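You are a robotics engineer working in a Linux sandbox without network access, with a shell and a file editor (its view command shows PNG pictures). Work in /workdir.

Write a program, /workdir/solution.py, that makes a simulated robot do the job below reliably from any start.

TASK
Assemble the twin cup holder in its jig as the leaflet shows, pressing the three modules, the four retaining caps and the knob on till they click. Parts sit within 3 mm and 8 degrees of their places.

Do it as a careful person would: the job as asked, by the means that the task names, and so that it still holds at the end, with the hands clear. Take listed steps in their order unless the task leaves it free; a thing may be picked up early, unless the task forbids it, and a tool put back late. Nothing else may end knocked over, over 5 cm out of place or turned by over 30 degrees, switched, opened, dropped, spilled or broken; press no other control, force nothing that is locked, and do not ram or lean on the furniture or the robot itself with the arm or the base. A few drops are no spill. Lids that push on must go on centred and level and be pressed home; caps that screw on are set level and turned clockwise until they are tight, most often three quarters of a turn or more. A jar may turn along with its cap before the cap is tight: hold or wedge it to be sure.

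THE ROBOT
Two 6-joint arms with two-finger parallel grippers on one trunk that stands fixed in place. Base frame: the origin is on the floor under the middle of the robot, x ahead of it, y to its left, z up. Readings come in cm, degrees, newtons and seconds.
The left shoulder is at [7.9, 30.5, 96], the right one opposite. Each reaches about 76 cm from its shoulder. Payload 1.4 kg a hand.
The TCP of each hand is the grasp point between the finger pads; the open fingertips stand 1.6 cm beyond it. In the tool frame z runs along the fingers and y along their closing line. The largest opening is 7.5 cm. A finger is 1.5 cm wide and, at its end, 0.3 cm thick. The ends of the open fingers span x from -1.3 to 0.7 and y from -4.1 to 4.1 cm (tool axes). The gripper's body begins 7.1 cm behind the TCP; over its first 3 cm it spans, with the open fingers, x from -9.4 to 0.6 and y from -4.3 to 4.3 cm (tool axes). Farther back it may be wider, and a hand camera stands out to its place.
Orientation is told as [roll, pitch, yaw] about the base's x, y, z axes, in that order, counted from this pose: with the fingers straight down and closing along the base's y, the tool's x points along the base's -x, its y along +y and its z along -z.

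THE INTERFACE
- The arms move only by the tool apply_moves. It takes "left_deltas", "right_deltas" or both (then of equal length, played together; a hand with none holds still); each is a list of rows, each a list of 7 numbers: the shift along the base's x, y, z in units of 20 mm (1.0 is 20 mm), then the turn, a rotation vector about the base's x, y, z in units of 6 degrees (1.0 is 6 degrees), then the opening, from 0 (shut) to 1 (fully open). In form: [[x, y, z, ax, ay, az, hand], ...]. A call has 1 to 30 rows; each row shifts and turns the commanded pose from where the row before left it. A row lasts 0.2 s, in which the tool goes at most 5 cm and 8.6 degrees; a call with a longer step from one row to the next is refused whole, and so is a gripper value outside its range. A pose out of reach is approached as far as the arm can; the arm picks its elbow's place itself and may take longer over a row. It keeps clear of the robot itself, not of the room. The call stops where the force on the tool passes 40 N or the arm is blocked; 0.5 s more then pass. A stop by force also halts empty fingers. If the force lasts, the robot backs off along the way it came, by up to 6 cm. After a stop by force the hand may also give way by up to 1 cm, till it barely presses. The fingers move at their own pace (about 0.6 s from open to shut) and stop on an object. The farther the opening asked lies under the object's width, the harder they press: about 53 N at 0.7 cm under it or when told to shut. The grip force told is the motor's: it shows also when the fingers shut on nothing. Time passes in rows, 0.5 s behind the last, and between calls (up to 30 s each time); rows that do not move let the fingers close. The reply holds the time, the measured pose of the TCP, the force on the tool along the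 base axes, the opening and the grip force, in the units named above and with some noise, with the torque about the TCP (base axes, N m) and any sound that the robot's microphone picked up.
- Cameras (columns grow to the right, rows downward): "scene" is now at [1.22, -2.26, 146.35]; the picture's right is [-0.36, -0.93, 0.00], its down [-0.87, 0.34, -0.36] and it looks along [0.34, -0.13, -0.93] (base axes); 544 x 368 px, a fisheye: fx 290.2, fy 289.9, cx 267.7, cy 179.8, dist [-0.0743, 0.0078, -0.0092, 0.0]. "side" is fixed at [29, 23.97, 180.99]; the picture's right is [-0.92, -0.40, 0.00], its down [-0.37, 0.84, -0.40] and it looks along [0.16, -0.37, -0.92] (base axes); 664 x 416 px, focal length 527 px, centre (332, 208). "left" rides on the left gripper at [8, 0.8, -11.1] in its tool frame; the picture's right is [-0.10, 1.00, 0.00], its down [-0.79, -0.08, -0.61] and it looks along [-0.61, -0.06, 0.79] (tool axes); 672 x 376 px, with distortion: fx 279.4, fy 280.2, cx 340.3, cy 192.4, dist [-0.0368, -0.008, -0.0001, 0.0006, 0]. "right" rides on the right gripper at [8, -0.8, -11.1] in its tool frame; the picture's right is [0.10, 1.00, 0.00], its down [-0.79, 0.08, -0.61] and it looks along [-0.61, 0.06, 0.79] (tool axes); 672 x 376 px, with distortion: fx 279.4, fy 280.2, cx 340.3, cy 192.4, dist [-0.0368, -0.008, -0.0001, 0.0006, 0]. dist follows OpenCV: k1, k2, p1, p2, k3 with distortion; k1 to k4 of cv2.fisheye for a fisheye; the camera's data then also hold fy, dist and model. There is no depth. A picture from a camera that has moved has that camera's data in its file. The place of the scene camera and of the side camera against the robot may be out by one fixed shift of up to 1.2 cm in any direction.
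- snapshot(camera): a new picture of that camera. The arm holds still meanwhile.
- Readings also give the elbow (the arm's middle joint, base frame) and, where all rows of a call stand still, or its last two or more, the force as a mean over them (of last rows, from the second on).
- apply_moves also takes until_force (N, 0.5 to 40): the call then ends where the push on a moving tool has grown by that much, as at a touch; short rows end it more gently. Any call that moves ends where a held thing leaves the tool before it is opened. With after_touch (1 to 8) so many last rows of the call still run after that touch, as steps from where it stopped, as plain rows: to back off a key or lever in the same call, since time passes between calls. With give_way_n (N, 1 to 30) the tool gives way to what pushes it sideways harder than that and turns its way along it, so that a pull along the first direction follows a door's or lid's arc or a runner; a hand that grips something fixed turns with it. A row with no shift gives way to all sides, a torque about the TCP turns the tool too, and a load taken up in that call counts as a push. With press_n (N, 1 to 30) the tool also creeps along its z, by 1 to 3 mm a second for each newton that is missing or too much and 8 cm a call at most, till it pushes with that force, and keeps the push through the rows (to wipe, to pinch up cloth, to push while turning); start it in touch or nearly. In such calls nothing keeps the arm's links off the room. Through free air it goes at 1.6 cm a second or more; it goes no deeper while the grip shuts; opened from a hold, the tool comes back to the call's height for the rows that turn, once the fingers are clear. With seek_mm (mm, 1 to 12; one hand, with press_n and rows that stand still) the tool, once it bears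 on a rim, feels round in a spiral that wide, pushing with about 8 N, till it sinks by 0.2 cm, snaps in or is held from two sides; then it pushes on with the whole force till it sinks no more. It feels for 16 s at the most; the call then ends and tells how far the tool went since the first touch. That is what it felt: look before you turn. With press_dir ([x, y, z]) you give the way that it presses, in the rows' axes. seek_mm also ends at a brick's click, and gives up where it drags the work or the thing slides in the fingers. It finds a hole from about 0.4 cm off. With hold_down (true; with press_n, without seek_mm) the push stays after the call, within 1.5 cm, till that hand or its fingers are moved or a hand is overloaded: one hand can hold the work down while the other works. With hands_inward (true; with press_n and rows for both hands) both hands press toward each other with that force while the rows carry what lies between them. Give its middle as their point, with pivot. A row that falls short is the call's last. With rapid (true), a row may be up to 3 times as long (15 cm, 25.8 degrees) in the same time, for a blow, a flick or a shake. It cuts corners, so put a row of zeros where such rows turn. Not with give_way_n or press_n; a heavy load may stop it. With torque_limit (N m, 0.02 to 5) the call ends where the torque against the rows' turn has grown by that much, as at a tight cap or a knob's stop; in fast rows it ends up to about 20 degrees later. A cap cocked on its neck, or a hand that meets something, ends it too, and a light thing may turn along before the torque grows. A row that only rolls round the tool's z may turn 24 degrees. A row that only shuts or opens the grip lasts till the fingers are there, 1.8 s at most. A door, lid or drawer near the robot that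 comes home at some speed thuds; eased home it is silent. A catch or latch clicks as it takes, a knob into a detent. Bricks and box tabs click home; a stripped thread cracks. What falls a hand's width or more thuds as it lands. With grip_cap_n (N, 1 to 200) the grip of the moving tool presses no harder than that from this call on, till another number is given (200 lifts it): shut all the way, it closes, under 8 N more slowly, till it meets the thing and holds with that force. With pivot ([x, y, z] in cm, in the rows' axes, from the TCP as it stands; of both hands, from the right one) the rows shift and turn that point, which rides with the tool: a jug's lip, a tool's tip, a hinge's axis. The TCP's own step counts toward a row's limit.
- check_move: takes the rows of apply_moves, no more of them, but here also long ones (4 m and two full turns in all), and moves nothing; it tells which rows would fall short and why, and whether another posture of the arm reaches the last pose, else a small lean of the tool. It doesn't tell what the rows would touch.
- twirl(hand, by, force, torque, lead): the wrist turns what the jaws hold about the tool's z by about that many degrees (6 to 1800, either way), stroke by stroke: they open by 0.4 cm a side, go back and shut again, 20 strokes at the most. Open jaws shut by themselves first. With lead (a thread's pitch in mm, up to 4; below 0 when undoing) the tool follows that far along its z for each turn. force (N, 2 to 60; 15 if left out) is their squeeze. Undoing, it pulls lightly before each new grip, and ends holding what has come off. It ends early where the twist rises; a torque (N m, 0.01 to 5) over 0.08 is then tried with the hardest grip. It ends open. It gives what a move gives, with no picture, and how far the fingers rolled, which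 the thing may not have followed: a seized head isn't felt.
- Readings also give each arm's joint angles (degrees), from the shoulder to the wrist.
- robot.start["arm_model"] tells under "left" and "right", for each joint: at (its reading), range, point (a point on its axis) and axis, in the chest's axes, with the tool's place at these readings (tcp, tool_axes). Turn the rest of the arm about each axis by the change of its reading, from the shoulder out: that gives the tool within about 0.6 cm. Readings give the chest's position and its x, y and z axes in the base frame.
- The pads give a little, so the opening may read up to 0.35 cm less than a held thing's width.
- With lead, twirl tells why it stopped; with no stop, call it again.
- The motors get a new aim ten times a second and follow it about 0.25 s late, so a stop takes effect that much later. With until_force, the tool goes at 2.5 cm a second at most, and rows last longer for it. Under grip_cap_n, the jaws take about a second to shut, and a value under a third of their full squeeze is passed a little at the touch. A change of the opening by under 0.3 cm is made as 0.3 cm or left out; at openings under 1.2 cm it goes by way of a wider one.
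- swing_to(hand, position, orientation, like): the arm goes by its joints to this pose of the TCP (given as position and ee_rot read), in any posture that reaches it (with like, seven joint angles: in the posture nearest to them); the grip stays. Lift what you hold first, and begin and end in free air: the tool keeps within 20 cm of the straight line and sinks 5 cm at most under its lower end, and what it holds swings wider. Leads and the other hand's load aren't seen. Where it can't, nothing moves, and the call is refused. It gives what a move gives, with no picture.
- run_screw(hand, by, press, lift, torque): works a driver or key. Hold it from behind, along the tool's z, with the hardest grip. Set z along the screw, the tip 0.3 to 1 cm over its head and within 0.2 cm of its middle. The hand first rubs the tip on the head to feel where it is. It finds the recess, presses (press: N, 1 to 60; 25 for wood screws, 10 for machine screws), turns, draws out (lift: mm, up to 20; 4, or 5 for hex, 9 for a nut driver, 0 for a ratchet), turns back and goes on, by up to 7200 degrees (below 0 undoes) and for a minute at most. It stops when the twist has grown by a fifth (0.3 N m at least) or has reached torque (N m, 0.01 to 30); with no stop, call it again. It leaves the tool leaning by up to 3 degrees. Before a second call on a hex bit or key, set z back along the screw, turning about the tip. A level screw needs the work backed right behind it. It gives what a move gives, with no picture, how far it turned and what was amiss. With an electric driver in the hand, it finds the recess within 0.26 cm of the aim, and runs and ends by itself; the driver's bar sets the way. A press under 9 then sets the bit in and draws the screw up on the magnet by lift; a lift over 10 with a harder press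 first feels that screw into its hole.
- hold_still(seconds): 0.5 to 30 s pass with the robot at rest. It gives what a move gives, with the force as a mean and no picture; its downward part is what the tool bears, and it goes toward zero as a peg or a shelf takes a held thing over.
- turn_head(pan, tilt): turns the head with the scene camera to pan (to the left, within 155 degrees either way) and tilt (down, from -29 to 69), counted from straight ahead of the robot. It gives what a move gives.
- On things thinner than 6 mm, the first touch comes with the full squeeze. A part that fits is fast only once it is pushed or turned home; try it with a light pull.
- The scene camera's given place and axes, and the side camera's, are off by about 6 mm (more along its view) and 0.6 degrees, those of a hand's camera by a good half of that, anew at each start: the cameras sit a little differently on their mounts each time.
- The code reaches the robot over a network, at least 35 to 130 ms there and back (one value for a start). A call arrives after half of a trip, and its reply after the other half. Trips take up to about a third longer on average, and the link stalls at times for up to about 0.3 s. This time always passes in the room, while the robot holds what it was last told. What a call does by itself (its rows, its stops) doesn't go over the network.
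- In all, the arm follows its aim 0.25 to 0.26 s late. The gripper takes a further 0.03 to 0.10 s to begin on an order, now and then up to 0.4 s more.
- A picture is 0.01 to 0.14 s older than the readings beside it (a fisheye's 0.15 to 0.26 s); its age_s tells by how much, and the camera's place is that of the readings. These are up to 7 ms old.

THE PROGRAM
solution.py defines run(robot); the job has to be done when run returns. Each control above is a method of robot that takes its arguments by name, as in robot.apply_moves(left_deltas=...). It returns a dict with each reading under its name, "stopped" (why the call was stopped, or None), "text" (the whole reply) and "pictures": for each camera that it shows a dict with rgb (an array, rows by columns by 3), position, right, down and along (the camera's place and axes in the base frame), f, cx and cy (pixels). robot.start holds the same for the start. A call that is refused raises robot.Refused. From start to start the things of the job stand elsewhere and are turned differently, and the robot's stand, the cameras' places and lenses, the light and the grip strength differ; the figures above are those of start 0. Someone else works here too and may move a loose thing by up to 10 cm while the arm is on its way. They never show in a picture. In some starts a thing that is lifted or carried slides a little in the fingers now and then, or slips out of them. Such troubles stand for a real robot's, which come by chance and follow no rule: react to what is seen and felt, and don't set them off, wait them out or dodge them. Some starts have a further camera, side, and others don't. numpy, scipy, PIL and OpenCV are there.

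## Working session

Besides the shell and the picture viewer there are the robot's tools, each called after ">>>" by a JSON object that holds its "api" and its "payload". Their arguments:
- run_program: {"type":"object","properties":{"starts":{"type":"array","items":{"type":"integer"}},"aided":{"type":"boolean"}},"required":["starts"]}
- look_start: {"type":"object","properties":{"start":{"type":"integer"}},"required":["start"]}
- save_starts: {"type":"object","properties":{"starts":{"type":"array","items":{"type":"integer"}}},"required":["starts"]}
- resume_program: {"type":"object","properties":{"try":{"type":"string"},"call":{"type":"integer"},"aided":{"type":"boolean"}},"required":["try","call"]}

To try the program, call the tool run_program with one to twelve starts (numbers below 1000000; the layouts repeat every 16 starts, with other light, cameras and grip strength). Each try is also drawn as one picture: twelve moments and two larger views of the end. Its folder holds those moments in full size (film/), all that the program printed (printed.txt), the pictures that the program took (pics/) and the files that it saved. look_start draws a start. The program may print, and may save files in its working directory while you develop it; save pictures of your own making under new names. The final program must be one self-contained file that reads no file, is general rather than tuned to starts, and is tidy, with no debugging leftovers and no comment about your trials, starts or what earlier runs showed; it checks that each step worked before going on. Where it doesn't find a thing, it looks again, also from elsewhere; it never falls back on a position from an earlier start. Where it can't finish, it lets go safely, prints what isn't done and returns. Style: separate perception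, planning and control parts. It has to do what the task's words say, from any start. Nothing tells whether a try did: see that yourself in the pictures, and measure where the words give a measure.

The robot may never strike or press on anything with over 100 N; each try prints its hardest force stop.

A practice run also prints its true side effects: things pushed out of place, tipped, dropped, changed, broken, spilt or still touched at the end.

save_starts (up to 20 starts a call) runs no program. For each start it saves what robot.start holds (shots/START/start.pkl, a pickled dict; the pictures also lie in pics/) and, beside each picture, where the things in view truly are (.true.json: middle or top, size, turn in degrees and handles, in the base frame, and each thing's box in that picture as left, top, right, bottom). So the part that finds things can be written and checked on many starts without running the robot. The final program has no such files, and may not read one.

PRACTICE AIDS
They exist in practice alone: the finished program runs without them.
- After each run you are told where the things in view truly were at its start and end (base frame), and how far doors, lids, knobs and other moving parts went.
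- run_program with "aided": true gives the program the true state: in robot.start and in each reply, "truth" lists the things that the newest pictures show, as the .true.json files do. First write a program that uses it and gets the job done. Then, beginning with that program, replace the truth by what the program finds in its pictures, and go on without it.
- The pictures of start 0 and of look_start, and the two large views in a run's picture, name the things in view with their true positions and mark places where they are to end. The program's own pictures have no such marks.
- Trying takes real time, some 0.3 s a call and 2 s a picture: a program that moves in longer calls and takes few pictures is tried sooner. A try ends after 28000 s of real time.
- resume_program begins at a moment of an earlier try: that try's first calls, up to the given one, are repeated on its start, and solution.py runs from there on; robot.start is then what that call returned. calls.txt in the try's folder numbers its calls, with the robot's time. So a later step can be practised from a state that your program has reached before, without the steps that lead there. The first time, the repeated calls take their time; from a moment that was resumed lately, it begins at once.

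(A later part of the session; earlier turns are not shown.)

```bash
cd /workdir/dev; wc -l src/*; cat src/10* src/20* src/25* src/30*
```

```text
   101 src/10_geometry.py
   172 src/20_shapes.py
   146 src/25_robot.py
   206 src/30_parts.py
   181 src/40_edges.py
   129 src/45_search.py
   306 src/47_finding.py
    79 src/50_calibration.py
    63 src/55_world.py
   173 src/57_watch.py
    57 src/58_survey.py
    91 src/60_clearance.py
   181 src/62_grasps.py
    91 src/63_drags.py
    41 src/64_paths.py
    46 src/66_views.py
   226 src/70_arm.py
   141 src/72_hands.py
   169 src/80_fit.py
   188 src/85_handle.py
    69 src/90_job.py
  2856 total
"""Assembles the twin cup holder in its jig, in the order of the leaflet.

The file has five parts: geometry and models, perception, planning, control, and the job itself.
Lengths are in cm and angles in degrees unless a name says otherwise; poses are 4 x 4 matrices.
"""
import itertools
from contextlib import suppress
from dataclasses import dataclass, field

import cv2
import numpy as np
from scipy.spatial.transform import Rotation

# ======================================================================================
# Geometry
# ======================================================================================

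DEG = np.pi / 180
X_AXIS, Y_AXIS, Z_AXIS = np.eye(3)
TABLE_Z = 74.0
norm = np.linalg.norm


def pose(rotation=None, position=(0, 0, 0)):
    """Pose (or stack of poses) from rotation and position."""
    rotation = np.eye(3) if rotation is None else np.asarray(rotation)
    position = np.asarray(position, float)
    out = np.zeros(np.broadcast_shapes(rotation.shape[:-2], position.shape[:-1]) + (4, 4))
    out[..., :3, :3], out[..., :3, 3], out[..., 3, 3] = rotation, position, 1
    return out


def shift(x=0.0, y=0.0, z=0.0):
    return pose(None, (x, y, z))


def inverse(m):
    back = np.swapaxes(m[..., :3, :3], -1, -2)
    return pose(back, -(back @ m[..., :3, 3:])[..., 0])


def carry(m, points):
    """Points moved by a pose, or by each pose of a stack."""
    points = np.asarray(points, float)
    if points.ndim == 1:
        return m[..., :3, :3] @ points + m[..., :3, 3]
    offset = m[:3, 3] if m.ndim == 2 else m[..., None, :3, 3]
    return points @ np.swapaxes(m[..., :3, :3], -1, -2) + offset


def rot(axis, angle):
    """Rotation (or stack of rotations) about the coordinate axis with that index."""
    angle = np.asarray(angle, float) * DEG
    i, j = (axis + 1) % 3, (axis + 2) % 3
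    out = np.zeros(angle.shape + (3, 3))
    out[..., axis, axis] = 1
    out[..., i, i] = out[..., j, j] = np.cos(angle)
    out[..., j, i] = np.sin(angle)
    out[..., i, j] = -out[..., j, i]
    return out


def turn(vector):
    return Rotation.from_rotvec(np.asarray(vector, float) * DEG).as_matrix()


def turn_of(rotation):
    return Rotation.from_matrix(rotation).as_rotvec() / DEG


def nudge(m, step):
    """Pose shifted by step[:3] and turned about its origin by step[3:], in the outer axes."""
    return pose(turn(step[3:]) @ m[:3, :3], m[:3, 3] + step[:3])


def gap(a, b):
    """The step that nudges pose b onto pose a."""
    turned = turn_of(a[..., :3, :3] @ np.swapaxes(b[..., :3, :3], -1, -2))
    return np.concatenate([a[..., :3, 3] - b[..., :3, 3], turned], -1)


def lever(arm):
    """Matrix that gives a body's step at a point from its step at another point, arm before it."""
    out = np.eye(6)
    out[:3, 3:] = np.cross(np.eye(3), arm).T * DEG
    return out


def lifted(m, height):
    return shift(z=height) @ m


def unit(v):
    v = np.asarray(v, float)
    return v / np.maximum(norm(v, axis=-1, keepdims=True), 1e-12)


def heading(m):
    return np.arctan2(m[1, 0], m[0, 0]) / DEG


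# ======================================================================================
# Models: shapes
# ======================================================================================

def rectangle(x0, x1, y0, y1):
    return np.array([(x0, y0), (x1, y0), (x1, y1), (x0, y1)], float)


def arc(radius, start, end, centre=(0, 0), step=7.5):
    angles = np.linspace(start, end, int(np.ceil(abs(end - start) / step)) + 1) * DEG
    return np.c_[np.cos(angles), np.sin(angles)] * radius + centre


def circle(radius, centre=(0, 0), step=7.5):
    return arc(radius, 0, 360, centre, step)[:-1]


def rounded(half_x, half_y, radius):
    corners = [(1, 1), (-1, 1), (-1, -1), (1, -1)]
    return np.vstack([arc(radius, 90 * k, 90 * k + 90, (u * (half_x - radius), v * (half_y - radius)), 15)
                      for k, (u, v) in enumerate(corners)])


class Prism:
    """An outline with holes (all counter-clockwise), drawn out along z from low to high.

    Its lower rim may be bevelled. The frame places it in the shape that it belongs to.
    """

    def __init__(self, outline, low, high, colour, holes=(), frame=None, bevel=0.0, spacing=0.2):
        self.loops = [np.asarray(outline, float)] + [np.asarray(h, float)[::-1] for h in holes]
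        self.low, self.high, self.colour, self.bevel, self.spacing = low, high, colour, bevel, spacing
        self.frame = np.eye(4) if frame is None else frame
        self.corner = self.loops[0].min(0) - 1.0
        size = self.loops[0].max(0) + 1.0 - self.corner
        self.cell = max(size.max() / 900, 0.015)
        solid = np.zeros((size[::-1] / self.cell).astype(int) + 1, np.uint8)
        cv2.fillPoly(solid, [np.int32((loop - self.corner) / self.cell * 16) for loop in self.loops], 1, shift=4)
        outside, inside = (cv2.distanceTransform(m, cv2.DIST_L2, 5) for m in (1 - solid, solid))
        self.field = (outside - inside + solid) * self.cell

    def _flat_distance(self, places):
        cells = (places - self.corner) / self.cell
        inner = np.clip(cells, 0, np.array(self.field.shape[::-1]) - 1)
        index = (inner + 0.5).astype(int)
        return self.field[index[..., 1], index[..., 0]] + norm(cells - inner, axis=-1) * self.cell

    def distance(self, points):
        """Signed distance of points (in the shape's frame) from the prism."""
        local = (points - self.frame[:3, 3]) @ self.frame[:3, :3]
        flat, below = self._flat_distance(local[..., :2]), self.low - local[..., 2]
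        found = np.maximum(flat, np.maximum(below, local[..., 2] - self.high))
        return np.maximum(found, (flat + below + self.bevel) * 0.707) if self.bevel else found

    def _rim(self):
        """Points along the outline and the holes, with the direction and the outward normal there."""
        for loop in self.loops:
            sides = np.roll(loop, -1, 0) - loop
            ends = np.cumsum(norm(sides, axis=1))
            places = np.arange(self.spacing / 2, ends[-1], self.spacing)
            for place, k in zip(places, np.searchsorted(ends, places)):
                along = unit(np.r_[sides[k], 0])
                yield np.r_[loop[k] + sides[k], 0] - along * (ends[k] - place), along, np.cross(along, Z_AXIS)

    def _heights(self):
        low = self.low + self.bevel
        count = max(1, round((self.high - low) / self.spacing))
        return low + (np.arange(count) + 0.5) / count * (self.high - low)

    def _placed(self, rows, vectors):
        rows = np.array(rows, float)
        rows[:, :3 * vectors] = (rows[:, :3 * vectors].reshape(-1, 3) @ self.frame[:3, :3].T).reshape(len(rows), -1)
        rows[:, :3] += self.frame[:3, 3]
        return rows

    def edges(self):
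        """Rows of point, tangent, the normals of the two faces that meet there, and 1 if the edge is round."""
        rows = []
        for point, along, out in self._rim():
            under = unit(out - Z_AXIS) if self.bevel else -Z_AXIS
            rows.append(np.r_[point + self.high * Z_AXIS, along, out, Z_AXIS, 0])
            rows.append(np.r_[point + (self.low + self.bevel) * Z_AXIS, along, out, under, 0])
            if self.bevel:
                rows.append(np.r_[point + self.low * Z_AXIS - self.bevel * out, along, under, -Z_AXIS, 0])
        for loop in self.loops:
            outs = np.cross(unit(np.c_[np.roll(loop, -1, 0) - loop, np.zeros(len(loop))]), Z_AXIS)
            for k, point in enumerate(loop):
                smooth = outs[k] @ outs[k - 1] > 0.8
                rows += [np.r_[point, z, Z_AXIS, outs[k], outs[k - 1], smooth] for z in self._heights()]
        return self._placed(rows, 4)

    def skin(self):
        """Rows of point and normal, spread over the faces."""
        rows = [np.r_[point + z * Z_AXIS, out] for point, _, out in self._rim() for z in self._heights()]
        low, high = self.loops[0].min(0), self.loops[0].max(0)
        lines = [np.linspace(a, b, 2 * max(1, round((b - a) / self.spacing)) + 1)[1::2] for a, b in zip(low, high)]
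        grid = np.stack(np.meshgrid(*lines), -1).reshape(-1, 2)
        rows += [[*place, z, 0, 0, up] for place in grid[self._flat_distance(grid) < -0.05]
                 for z, up in ((self.high, 1), (self.low, -1))]
        return self._placed(rows, 2)

    def vertices(self):
        return carry(self.frame, np.vstack([np.c_[self.loops[0], np.full(len(self.loops[0]), z)]
                                            for z in (self.low, self.high)]))


class Shape:
    """A rigid body made of prisms, with the edges and the coloured skin that a camera can see of it."""

    def __init__(self, *prisms):
        self.prisms = prisms
        self.vertices = np.vstack([p.vertices() for p in prisms])
        self.centre = (self.vertices.min(0) + self.vertices.max(0)) / 2
        self.radius = norm(self.vertices - self.centre, axis=1).max()
        skins = [p.skin() for p in prisms]
        rows, colours = np.vstack(skins), np.repeat([p.colour for p in prisms], [len(s) for s in skins])
        outer = self.distance(rows[:, :3] + 0.04 * rows[:, 3:]) > 0.02
        self.skin, self.skin_normals, self.colours = rows[outer, :3], rows[outer, 3:], colours[outer]
        self._sample()

    def _sample(self):
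        rows = np.vstack([p.edges() for p in self.prisms])
        # Edges that lie within the body or in a flat part of its skin don't show.
        first, second = rows[:, 6:9], rows[:, 9:12]
        probes = [rows[:, :3] + 0.06 * unit(v) for v in (first + second, first - second, second - first)]
        buried = np.array([self.distance(p) < 0 for p in probes])
        sharp = (first * second).sum(1) < 0.5
        rows = rows[~buried[0] & ((buried[1] == buried[2]) | ~sharp)]
        self.points, self.tangents = rows[:, :3], rows[:, 3:6]
        self.normals, self.round = rows[:, 6:12].reshape(-1, 2, 3), rows[:, 12] > 0

    def distance(self, points):
        return np.min([p.distance(points) for p in self.prisms], axis=0)

    def hides(self, points, eye):
        """Which of the points the body hides from the eye (all in the shape's frame)."""
        rays = unit(eye - points)
        middle = ((self.centre - points) * rays).sum(1)
        chord = self.radius ** 2 - (norm(self.centre - points, axis=1) ** 2 - middle ** 2)
        near = np.flatnonzero((chord > 0) & (middle > -self.radius))
        hidden = np.zeros(len(points), bool)
        travelled = np.maximum(middle[near] - np.sqrt(chord[near]), 0.08)
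        end = middle[near] + np.sqrt(chord[near])
        for _ in range(40):
            if not len(near):
                break
            free = self.distance(points[near] + rays[near] * travelled[:, None])
            hidden[near] = free < -0.02
            travelled = travelled + np.maximum(free, 0.06)
            going = ~hidden[near] & (travelled < end)
            near, travelled, end = near[going], travelled[going], end[going]
        return hidden

    def seen_edges(self, eye):
        """Indices of the edge points that show from the eye."""
        facing = (self.normals * unit(eye - self.points)[:, None]).sum(2) > 0
        index = np.flatnonzero(np.where(self.round, facing[:, 0] != facing[:, 1], facing.any(1)))
        return index[~self.hides(self.points[index], eye)]


class Stencil(Shape):
    """A body that is matched in pictures by the upper rims of its first prism alone."""

    def _sample(self):
        rows = self.prisms[0].edges()
        rows = rows[rows[:, 11] > 0.9]
        self.points, self.tangents = rows[:, :3], rows[:, 3:6]

    def seen_edges(self, eye):
        return np.arange(len(self.points))


# ======================================================================================
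# Models: the robot
# ======================================================================================
# Joints are counted alike for both arms: azimuth, shoulder, elbow, wrist pitch, wrist side, roll.

HANDS = ("left", "right")
SIDE = {"left": 1, "right": -1}
BASE = {hand: np.array([6.0, 30.0 * side, 96.0]) for hand, side in SIDE.items()}
SHOULDER_OUT, UPPER_ARM, FOREARM, WRIST, HAND, TCP_OUT = 2.0, 26.4, 25.22, 7.4, 16.64, 4.39
ELBOW_STRAIGHT = 13.79
JOINT_LOW = np.array([-148, -88, ELBOW_STRAIGHT, -88, -88, -118.0])
JOINT_HIGH = np.array([148, 118, 175, 88, 88, 118.0])
STIFFNESS = np.array([80, 80, 80, 10, 10, 10.0]) * DEG      # N m per degree
FINGERS_DOWN = np.diag([-1.0, 1.0, -1.0])
MAX_OPENING = 7.5
TIP = np.array([0.05, 0.0, 1.6])                            # middle of the fingertips, in the tool frame
TIP_EDGE = np.array([0.55, 0.0, 1.58])                      # their edge that touches first when the hand leans
PAD = np.array([0.05, 0.0, 1.2])                            # where the fingertips pinch a part


def links(hand, q):
    """Shoulder, elbow, pitch joint and wrist centre, the frame of the wrist link, and the tool's pose."""
    azimuth, shoulder, elbow, pitch, side, roll = np.moveaxis(np.asarray(q, float), -1, 0)
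    plane = rot(2, azimuth)
    p1 = BASE[hand] + plane[..., 0] * SHOULDER_OUT
    p2 = p1 + (plane @ rot(1, shoulder))[..., 2] * UPPER_ARM
    p3 = p2 + (plane @ rot(1, shoulder + elbow - ELBOW_STRAIGHT))[..., 2] * FOREARM
    wrist = plane @ rot(1, shoulder + elbow + pitch - 180)
    p4 = p3 - wrist[..., 2] * WRIST
    palm = wrist @ rot(0, side) @ rot(2, roll)
    return (p1, p2, p3, p4), wrist, pose(palm @ FINGERS_DOWN, p4 + palm @ np.array([-TCP_OUT, 0, -HAND]))


def forward(hand, q):
    return links(hand, q)[2]


def backward(hand, tool, least_bend=None):
    """Joint angles for a tool pose or a stack of them.

    Out of reach they are NaN or, if the elbow's least bend is given, those that come nearest.
    """
    palm = tool[..., :3, :3] @ FINGERS_DOWN
    centre = tool[..., :3, 3] - palm @ np.array([-TCP_OUT, 0, -HAND]) - BASE[hand]
    azimuth = np.arctan2(centre[..., 1], centre[..., 0]) / DEG
    rest = rot(2, -azimuth) @ palm
    side = np.arcsin(np.clip(-rest[..., 1, 2], -1, 1))
    lean = np.arctan2(rest[..., 0, 2], rest[..., 2, 2])
    roll = np.arctan2(rest[..., 1, 0], rest[..., 1, 1])
    out = np.hypot(centre[..., 0], centre[..., 1]) - SHOULDER_OUT + WRIST * np.sin(lean)
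    up = centre[..., 2] + WRIST * np.cos(lean)
    with np.errstate(invalid="ignore"):
        bend = np.arccos((out ** 2 + up ** 2 - UPPER_ARM ** 2 - FOREARM ** 2) / (2 * UPPER_ARM * FOREARM))
    if least_bend is not None:
        bend = np.fmax(bend, least_bend * DEG)
    shoulder = np.arctan2(out, up) - np.arctan2(FOREARM * np.sin(bend), UPPER_ARM + FOREARM * np.cos(bend))
    elbow = bend + ELBOW_STRAIGHT * DEG
    return np.stack([azimuth * DEG, shoulder, elbow, lean + np.pi - shoulder - elbow, side, roll], -1) / DEG


def within_limits(q, margin=4.0):
    return np.clip(q, JOINT_LOW + margin, JOINT_HIGH - margin)


def joint_axes(hand, q):
    """A point on each joint's axis and its direction, the wrist link's frame, and the tool's pose."""
    (p1, p2, p3, p4), wrist, tool = links(hand, q)
    across = wrist[..., 1]
    axes = np.stack([Z_AXIS + 0 * across, across, across, across, wrist[..., 0], -tool[..., :3, 2]], -2)
    return np.stack([BASE[hand] + 0 * p1, p1, p2, p3, p4, p4], -2), axes, wrist, tool


def torques_for(hand, q, force, point):
    """Joint torques (N m) with which the arm puts that force on a point."""
    points, axes, _, _ = joint_axes(hand, q)
    return (np.cross(point - points, force) * axes).sum(-1) / 100


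def weight_torques(hand, q):
    """Rough torques (N m) of the arm's own weight about its joints."""
    points, axes, wrist, tool = joint_axes(hand, q)
    p1, p2, p3, p4 = (points[..., k, :] for k in range(1, 5))
    masses = ((1.47, (p1 + p2) / 2), (0.98, (p2 + p3) / 2), (0.47, p3 - 5.5 * wrist[..., 2]), (0.4, p4),
              (0.6, carry(tool, [-3.4, 0, -8.6])))
    total = np.zeros(np.shape(q))
    for last, (mass, centre) in enumerate(masses, 2):
        moment = np.cross(centre[..., None, :] - points, -9.81 * mass * Z_AXIS)
        total[..., :last] += (moment * axes).sum(-1)[..., :last] / 100
    return total


def camera_mount(hand):
    """Nominal pose of the hand's camera in the tool frame."""
    angles = [90 + 7.08 * SIDE[hand], -37.56, 4.32 * SIDE[hand]]
    return pose(Rotation.from_euler("zyx", angles, degrees=True).as_matrix(), (8.0, 0.8 * SIDE[hand], -11.1))


def attitude(yaw, lean=0.0, sideways=0.0):
    """Tool axes with the fingers down, turned by yaw and leaning away from the hand's camera."""
    return rot(2, yaw) @ rot(1, -np.asarray(lean, float)) @ rot(0, sideways) @ FINGERS_DOWN


# Outlines of one finger in the tool frame, with the jaws shut: the outer edge of the face toward
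# the camera, and the far edge of the gripping face.
FINGER_FRONT = np.array([(0.62, y, z) for y, z in ((0.31, 1.2), (0.49, 0.2), (0.65, -0.8), (0.96, -1.8),
                                                   (1.4, -2.8), (1.81, -3.8), (2.23, -4.8), (2.54, -5.8))])
FINGER_BACK = np.array([(-0.71, 0, 1.19), (-1.24, 0, 0.59), (-1.75, 0, 0.01), (-2.65, 0.07, -0.93),
                        (-3.41, 0.12, -1.78), (-4.05, 0.16, -2.49)])
FINGER_POINT = np.vstack([FINGER_FRONT[:3], FINGER_BACK[:4], [(x, y, 1.6) for x in (0.6, -0.5) for y in (0, 0.27)],
                          [(0.6, 0, -0.7)]])
FINGER_ROOT = np.vstack([FINGER_FRONT[2:], FINGER_BACK[3:],
                         [(0.6, 0, -0.7), (-5.6, 0.2, -3.0), (-5.6, 1.5, -7.0), (0.6, 0.2, -7.0), (0.6, 2.6, -6.7)]])


def finger_cloud():
    """Points on one shut finger, from its tip to the gripper's body."""
    sections = [(1.6, -0.5, 0.3), (1.2, -0.75, 0.32), (0.7, -1.2, 0.4), (0.1, -1.75, 0.5), (-0.7, -2.6, 0.65),
                (-1.6, -3.8, 0.9), (-2.5, -5.2, 1.3), (-3.4, -7.7, 1.65)]
    points = []
    for z, back, thick in sections:
        points += [(0.62, 0, z), (back, 0, z)]
        points += [(x, thick, z) for x in np.linspace(0.62, back, 3 if z > -1 else 4)]
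    return np.array(points)


FINGER_CLOUD = finger_cloud()
BODY_CLOUD = np.array([*itertools.product((-9.4, -6.0, -2.7, 0.6), (-4.3, -1.5, 1.5, 4.3), (-7.1,)),
                       *itertools.product((-9.4, 0.6), (-4.3, 4.3), (-10.0,)),
                       *itertools.product((-9.4,), (-2.0, 0.0, 2.0), (-3.6,)),
                       *((x, y, z) for x, z in ((7.2, -11.5), (8.8, -10.5), (10.0, -12.1)) for y in (-1.9, 0, 1.9)),
                       (4.0, 0.0, -11.0)])
WRIST_CLOUD = np.array([*itertools.product((-4.0, 10.0), (-3.0, 3.0), (-3.5, 3.5)), (0, -5, 7.4), (0, 5, 7.4)])


def on_both_fingers(points, opening):
    """The points of one shut finger, on either finger at that opening."""
    opened = points + np.multiply.outer(opening, Y_AXIS)[..., None, :] / 2
    return np.stack([opened, opened * (1, -1, 1)], -3)


def finger_points(tools, openings):
    """Points on both fingers, for a tool pose and its opening or for stacks of them."""
    points = on_both_fingers(FINGER_CLOUD, openings)
    return carry(tools, points.reshape(*points.shape[:-3], 2 * len(FINGER_CLOUD), 3))


# ======================================================================================
# Models: the cup holder
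# ======================================================================================
# The housing's frame lies in the middle of its top face: x to the right, y to the back, z up.
# A part's frame lies in the middle of its underside, as it stands when fitted.

HOUSING_TOP = TABLE_Z + 6.0
WELL_X, WELL_RADIUS, WELL_DEPTH, POCKET_DEPTH = 5.7, 3.7, 5.0, 2.05
POSTS = [(x, y) for y in (4.4, -4.4) for x in (-10.0, 10.0)]
POCKET_ANGLES = {-1: (90, 180, 270), 1: (0, 90, 270)}
# The jig is fixed to the bench. Boxes (x from, x to, y from, y to, height) stand for what else is there:
# the things of the next station, the leaflet on its stand, and the wall.
FURNITURE = [(-90, -36.8, 15, 70, 2), (-90, -42, 8.8, 70, 2), (-90, -42, 18, 70, 8), (-90, -55, -20, 70, 10),
             (-23.5, 24, 28.5, 70, 2), (-23.5, 24, 29.2, 70, 40), (36.5, 90, -70, 70, 80)]
BENCH_FRONT, BENCH_BACK = -19.0, 34.0
CORNER_TILT = 7.0
UPRIGHT_PROFILE = pose(rot(0, 90))      # lets a prism's outline stand in the x-z plane


def well_outline(side):
    half = [(3.673, 0.447), (4.055, 0.447), (4.055, 0.933), (5.445, 0.933)]
    pocket = np.array([(x, -y) for x, y in half] + half[::-1])
    pieces = []
    for angle in (0, 90, 180, 270):
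        flat = rot(2, angle)[:2, :2]
        pieces.append(pocket @ flat.T if angle in POCKET_ANGLES[side] else flat[:, :1].T * WELL_RADIUS)
        pieces.append(arc(WELL_RADIUS, angle + 12, angle + 78))
    return np.vstack(pieces) + (side * WELL_X, 0)


def housing_shape():
    outline = rounded(11.6, 5.9, 1.2)
    holes = [well_outline(-1), well_outline(1), rectangle(-0.735, 0.735, -1.035, 1.035),
             rectangle(-0.93, 0.93, 3.07, 4.93), rectangle(-1.24, 1.24, -5.04, -2.96)]
    wells = [circle(WELL_RADIUS, (x, 0)) for x in (-WELL_X, WELL_X)]
    floor = TABLE_Z - HOUSING_TOP
    prisms = [Prism(outline, -POCKET_DEPTH, 0, "grey", holes, spacing=0.25),
              Prism(outline, -WELL_DEPTH, -POCKET_DEPTH, "grey", wells),
              Prism(outline, floor, -WELL_DEPTH, "grey"),
              Prism(rectangle(-12.55, 12.55, -6.85, 6.85), floor, floor + 0.3, "grey")]
    for place in POSTS:
        prisms += [Prism(circle(0.68, place), 0, 0.8, "grey"), Prism(circle(0.3, place), 0.8, 2.5, "grey")]
    for x, angle in itertools.product((-WELL_X, WELL_X), (45, 135, 225, 315)):
        prisms.append(Prism(rectangle(4.42, 4.67, -0.35, 0.35), 0, 0.4, "grey", frame=pose(rot(2, angle), (x, 0, 0))))
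    return Stencil(*prisms)


def mat_shape():
    half_moon = arc(2.46, -78, 78)
    return Shape(Prism(circle(3.55), 0, 0.9, "blue", [half_moon, -half_moon], bevel=0.2))


def finger_shape():
    body = [(-0.65, 0), (0.65, 0), (0.65, 2.05), (0.15, 2.05), (0.15, 2.86), (-0.65, 2.86)]
    return Shape(Prism(body, -0.9, 0.9, "orange", frame=UPRIGHT_PROFILE),
                 Prism(circle(0.92, (0.75, 1.03), 30), -0.39, 0.39, "dark", frame=UPRIGHT_PROFILE))


def dimmer_shape():
    return Shape(Prism(rectangle(-0.9, 0.9, -0.9, 0.9), 0, 2.86, "green", bevel=0.1),
                 Prism(circle(0.29), 2.86, 4.55, "plain"))


def lamp_shape():
    return Shape(Prism(rectangle(-0.7, 0.7, -1.0, 1.0), 0, 2.86, "yellow", bevel=0.1),
                 Prism(rectangle(-0.71, 0.71, -0.27, 0.27), 2.1, 2.58, "plain"))


def charger_shape():
    return Shape(Prism(rectangle(-1.2, 1.2, -1.0, 1.0), 0, 3.99, "dark", bevel=0.1),
                 Prism(rectangle(-1.16, 1.16, -0.96, 0.96), 3.95, 4.0, "blue", [rectangle(-0.95, 0.95, -0.75, 0.75)]))


def ring_shape():
    return Shape(Prism(circle(4.35), 0, 0.8, "plain", [circle(3.75)], bevel=0.1))


def bezel_shape():
    holes = [circle(3.85, (x, 0)) for x in (-WELL_X, WELL_X)] + [circle(0.42, place) for place in POSTS]
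    holes += [circle(0.5, (0, 4)), rectangle(-1.32, 1.32, -5.12, -2.88)]
    return Shape(Prism(rounded(11.6, 5.9, 1.2), 0, 0.8, "dark", holes, bevel=0.24, spacing=0.25))


def cap_shape():
    return Shape(Prism(circle(0.79), 0, 1.2, "plain", bevel=0.1, spacing=0.15))


def knob_shape():
    return Shape(Prism(circle(1.01), 0, 1.5, "plain", bevel=0.1, spacing=0.15))


@dataclass
class Grip:
    """A way to pinch a part: the closing direction, the width, the point between the pads, and its drawback.

    Flat parts are pinched as low as the table allows, whatever the height of that point.
    """
    axis: np.ndarray
    width: float
    point: tuple
    cost: float = 0.0


@dataclass(eq=False)
class Kind:
    """A kind of part: its shape, its places in the housing, how it can lie and where it can be gripped."""
    name: str
    shape: Shape
    places: list
    folds: int          # its symmetry about z; 0 if it is round
    downs: list         # the directions in its frame that point down when it lies stably, upright first
    grips: list
    entry: float        # how far above its place it first meets the housing
    spare: float = 0.0  # how far above its place it may be let go
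    clicks: bool = False
    corners: tuple = ()     # the corners (signs of x and y) that may go first into its pocket

    def __post_init__(self):
        self.colour, self.height = self.shape.prisms[0].colour, self.shape.vertices[:, 2].max()
        self.flat = self.height < 1
        self.module, self.stud = self.clicks and self.folds > 0, self.clicks and not self.folds
        self.two_faced = self.module or self.name == "bezel"     # it looks much the same the other way round
        self.symmetries = pose(rot(2, np.arange(0, 360, 360 / (self.folds or 24))))
        self.rests = []
        for down in self.downs:
            axis = np.cross(down, -Z_AXIS)
            lying = turn(90 * axis if axis.any() else 180 * X_AXIS * (down[2] > 0))
            middle = lying @ self.shape.centre
            self.rests.append(pose(lying, (-middle[0], -middle[1], TABLE_Z - (self.shape.vertices @ lying[2]).min())))

    def lying(self, rest, yaw, place):
        """Its pose on the table in one of its rests, with its middle over a place."""
        return pose(rot(2, yaw), (place[0], place[1], 0)) @ self.rests[rest]

    def corner(self, signs):
        """A lower corner of its body."""
        body = self.shape.prisms[0]
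        return np.r_[signs, 0] * (body.vertices().max(0) - body.bevel / 2)

    def tilted(self, signs, share=1.0):
        """The turn about a lower corner that leaves that corner lowest, in its own frame."""
        corner = self.corner(signs)
        return shift(*corner) @ pose(turn(np.cross(Z_AXIS, np.r_[signs, 0]) * CORNER_TILT * share)) @ shift(*-corner)

    def yaws(self, rest, step):
        """The unlike turns that it can have in one of its rests."""
        if not self.downs[rest][2]:
            return np.arange(0, 360, step)
        return np.arange(0, 360 / self.folds, step) if self.folds else np.zeros(1)


def kinds_of_parts():
    """The kinds of parts by name, in the order of the leaflet."""
    x, y, z = np.eye(3)
    corners = tuple(itertools.product((-1, 1), repeat=2))
    pockets = [pose(rot(2, angle), (side * WELL_X, 0, -POCKET_DEPTH)) @ pose(rot(2, 180), (4.75, 0, 0))
               for side, angles in POCKET_ANGLES.items() for angle in angles]

    def rim(angles, radius, width, cost, centre=(0, 0, 0)):
        return [Grip(rot(2, angle) @ x, width, rot(2, angle) @ x * radius + centre, cost) for angle in angles]

    def askew(grip, angles):
        """The grip with its closing line tilted about x, which lets the hand lean across a web."""
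        return [Grip(rot(0, angle) @ grip.axis, grip.width, grip.point, grip.cost + abs(angle) / 6) for angle in angles]

    def tall(axis, width, heights):
        return [Grip(axis, width, (0, 0, height), cost) for height, cost in zip(heights, (0.6, 0.3, 0, 0.3))]

    def ends(length, x=0.0, cost=1.0):
        return [Grip(z, length, (x, 0, length / 2), cost)]

    webs = [Grip(x, 3.74, (0, 0, 0)), *askew(Grip(y, 0.78, (0, -5.51, 0), 4.0), (0, 5, 10, 15, 20))]
    for u in (-1, 1):
        webs.append(Grip(x, 2.07, (10.565 * u, 0, 0), 3.5))
        for v in (-1, 1):
            webs += askew(Grip(y, 2.15, (WELL_X * u, 4.865 * v, 0), 3.0), (0, -6 * v, -12 * v))

    kinds = [
        Kind("mat", mat_shape(), [shift(s * WELL_X, 0, -WELL_DEPTH) for s in (-1, 1)], 2, [-z],
             [Grip(x, 1.04, (0, 0, 0)), *rim((-50, -25, 0, 25, 50), 3.0, 1.1, 0.5)], WELL_DEPTH, 1.5),
        Kind("grip finger", finger_shape(), pockets, 1, [-z, -x, y, -y, z],
             [Grip(y, 1.8, (-0.2, 0, 2.6), 0.6), Grip(y, 1.8, (-0.1, 0, 2.2), 0.2), Grip(y, 1.8, (0, 0, 1.75)),
              Grip(y, 1.8, (0, 0, 1.0), 0.3), Grip(x, 0.8, (-0.25, 0, 2.6), 0.8), Grip(x, 0.8, (-0.25, 0, 2.8), 1.3),
              *ends(2.86, -0.2)],
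             POCKET_DEPTH, 1.0, False, corners[:2]),
        Kind("dimmer", dimmer_shape(), [shift(0, 4, -POCKET_DEPTH)], 4, [-z, x],
             tall(x, 1.8, (2.6, 2.25, 1.75, 0.9)) + ends(4.55, cost=6.0), POCKET_DEPTH, 1.0, True, corners),
        Kind("lamp", lamp_shape(), [shift(0, 0, -POCKET_DEPTH)], 2, [-z, x, y, z],
             tall(x, 1.4, (2.6, 2.25, 1.75, 0.9)) + tall(y, 2.0, (2.6, 2.25, 1.75, 0.9)) + ends(2.86),
             POCKET_DEPTH, 1.0, True, corners),
        Kind("charger", charger_shape(), [shift(0, -4, -POCKET_DEPTH)], 2, [-z, y, x, z],
             tall(x, 2.4, (3.5, 2.9, 2.0, 0.9)) + tall(y, 2.0, (3.5, 2.9, 2.0, 0.9)) + ends(4.0),
             POCKET_DEPTH, 1.0, True, corners),
        Kind("ring", ring_shape(), [shift(s * WELL_X) for s in (-1, 1)], 0, [-z], rim([0], 4.05, 0.6, 0.0), 0.4),
        Kind("bezel", bezel_shape(), [shift(z=0.8)], 1, [-z], webs, 1.7),
        Kind("cap", cap_shape(), [shift(*place, 1.6) for place in POSTS], 0, [-z, z, x],
             [Grip(x, 1.6, (0, 0, 0.75)), Grip(x, 1.6, (0, 0, 0.95), 0.5)], 0.9, 0.0, True),
        Kind("knob", knob_shape(), [shift(0, 4, 1.7)], 0, [-z, z, x],
             [Grip(x, 2.1, (0, 0, 0.85)), Grip(x, 2.1, (0, 0, 1.2), 0.5)], 0.8, 0.0, True)]
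    return {kind.name: kind for kind in kinds}


HOUSING = housing_shape()
KINDS = kinds_of_parts()
```

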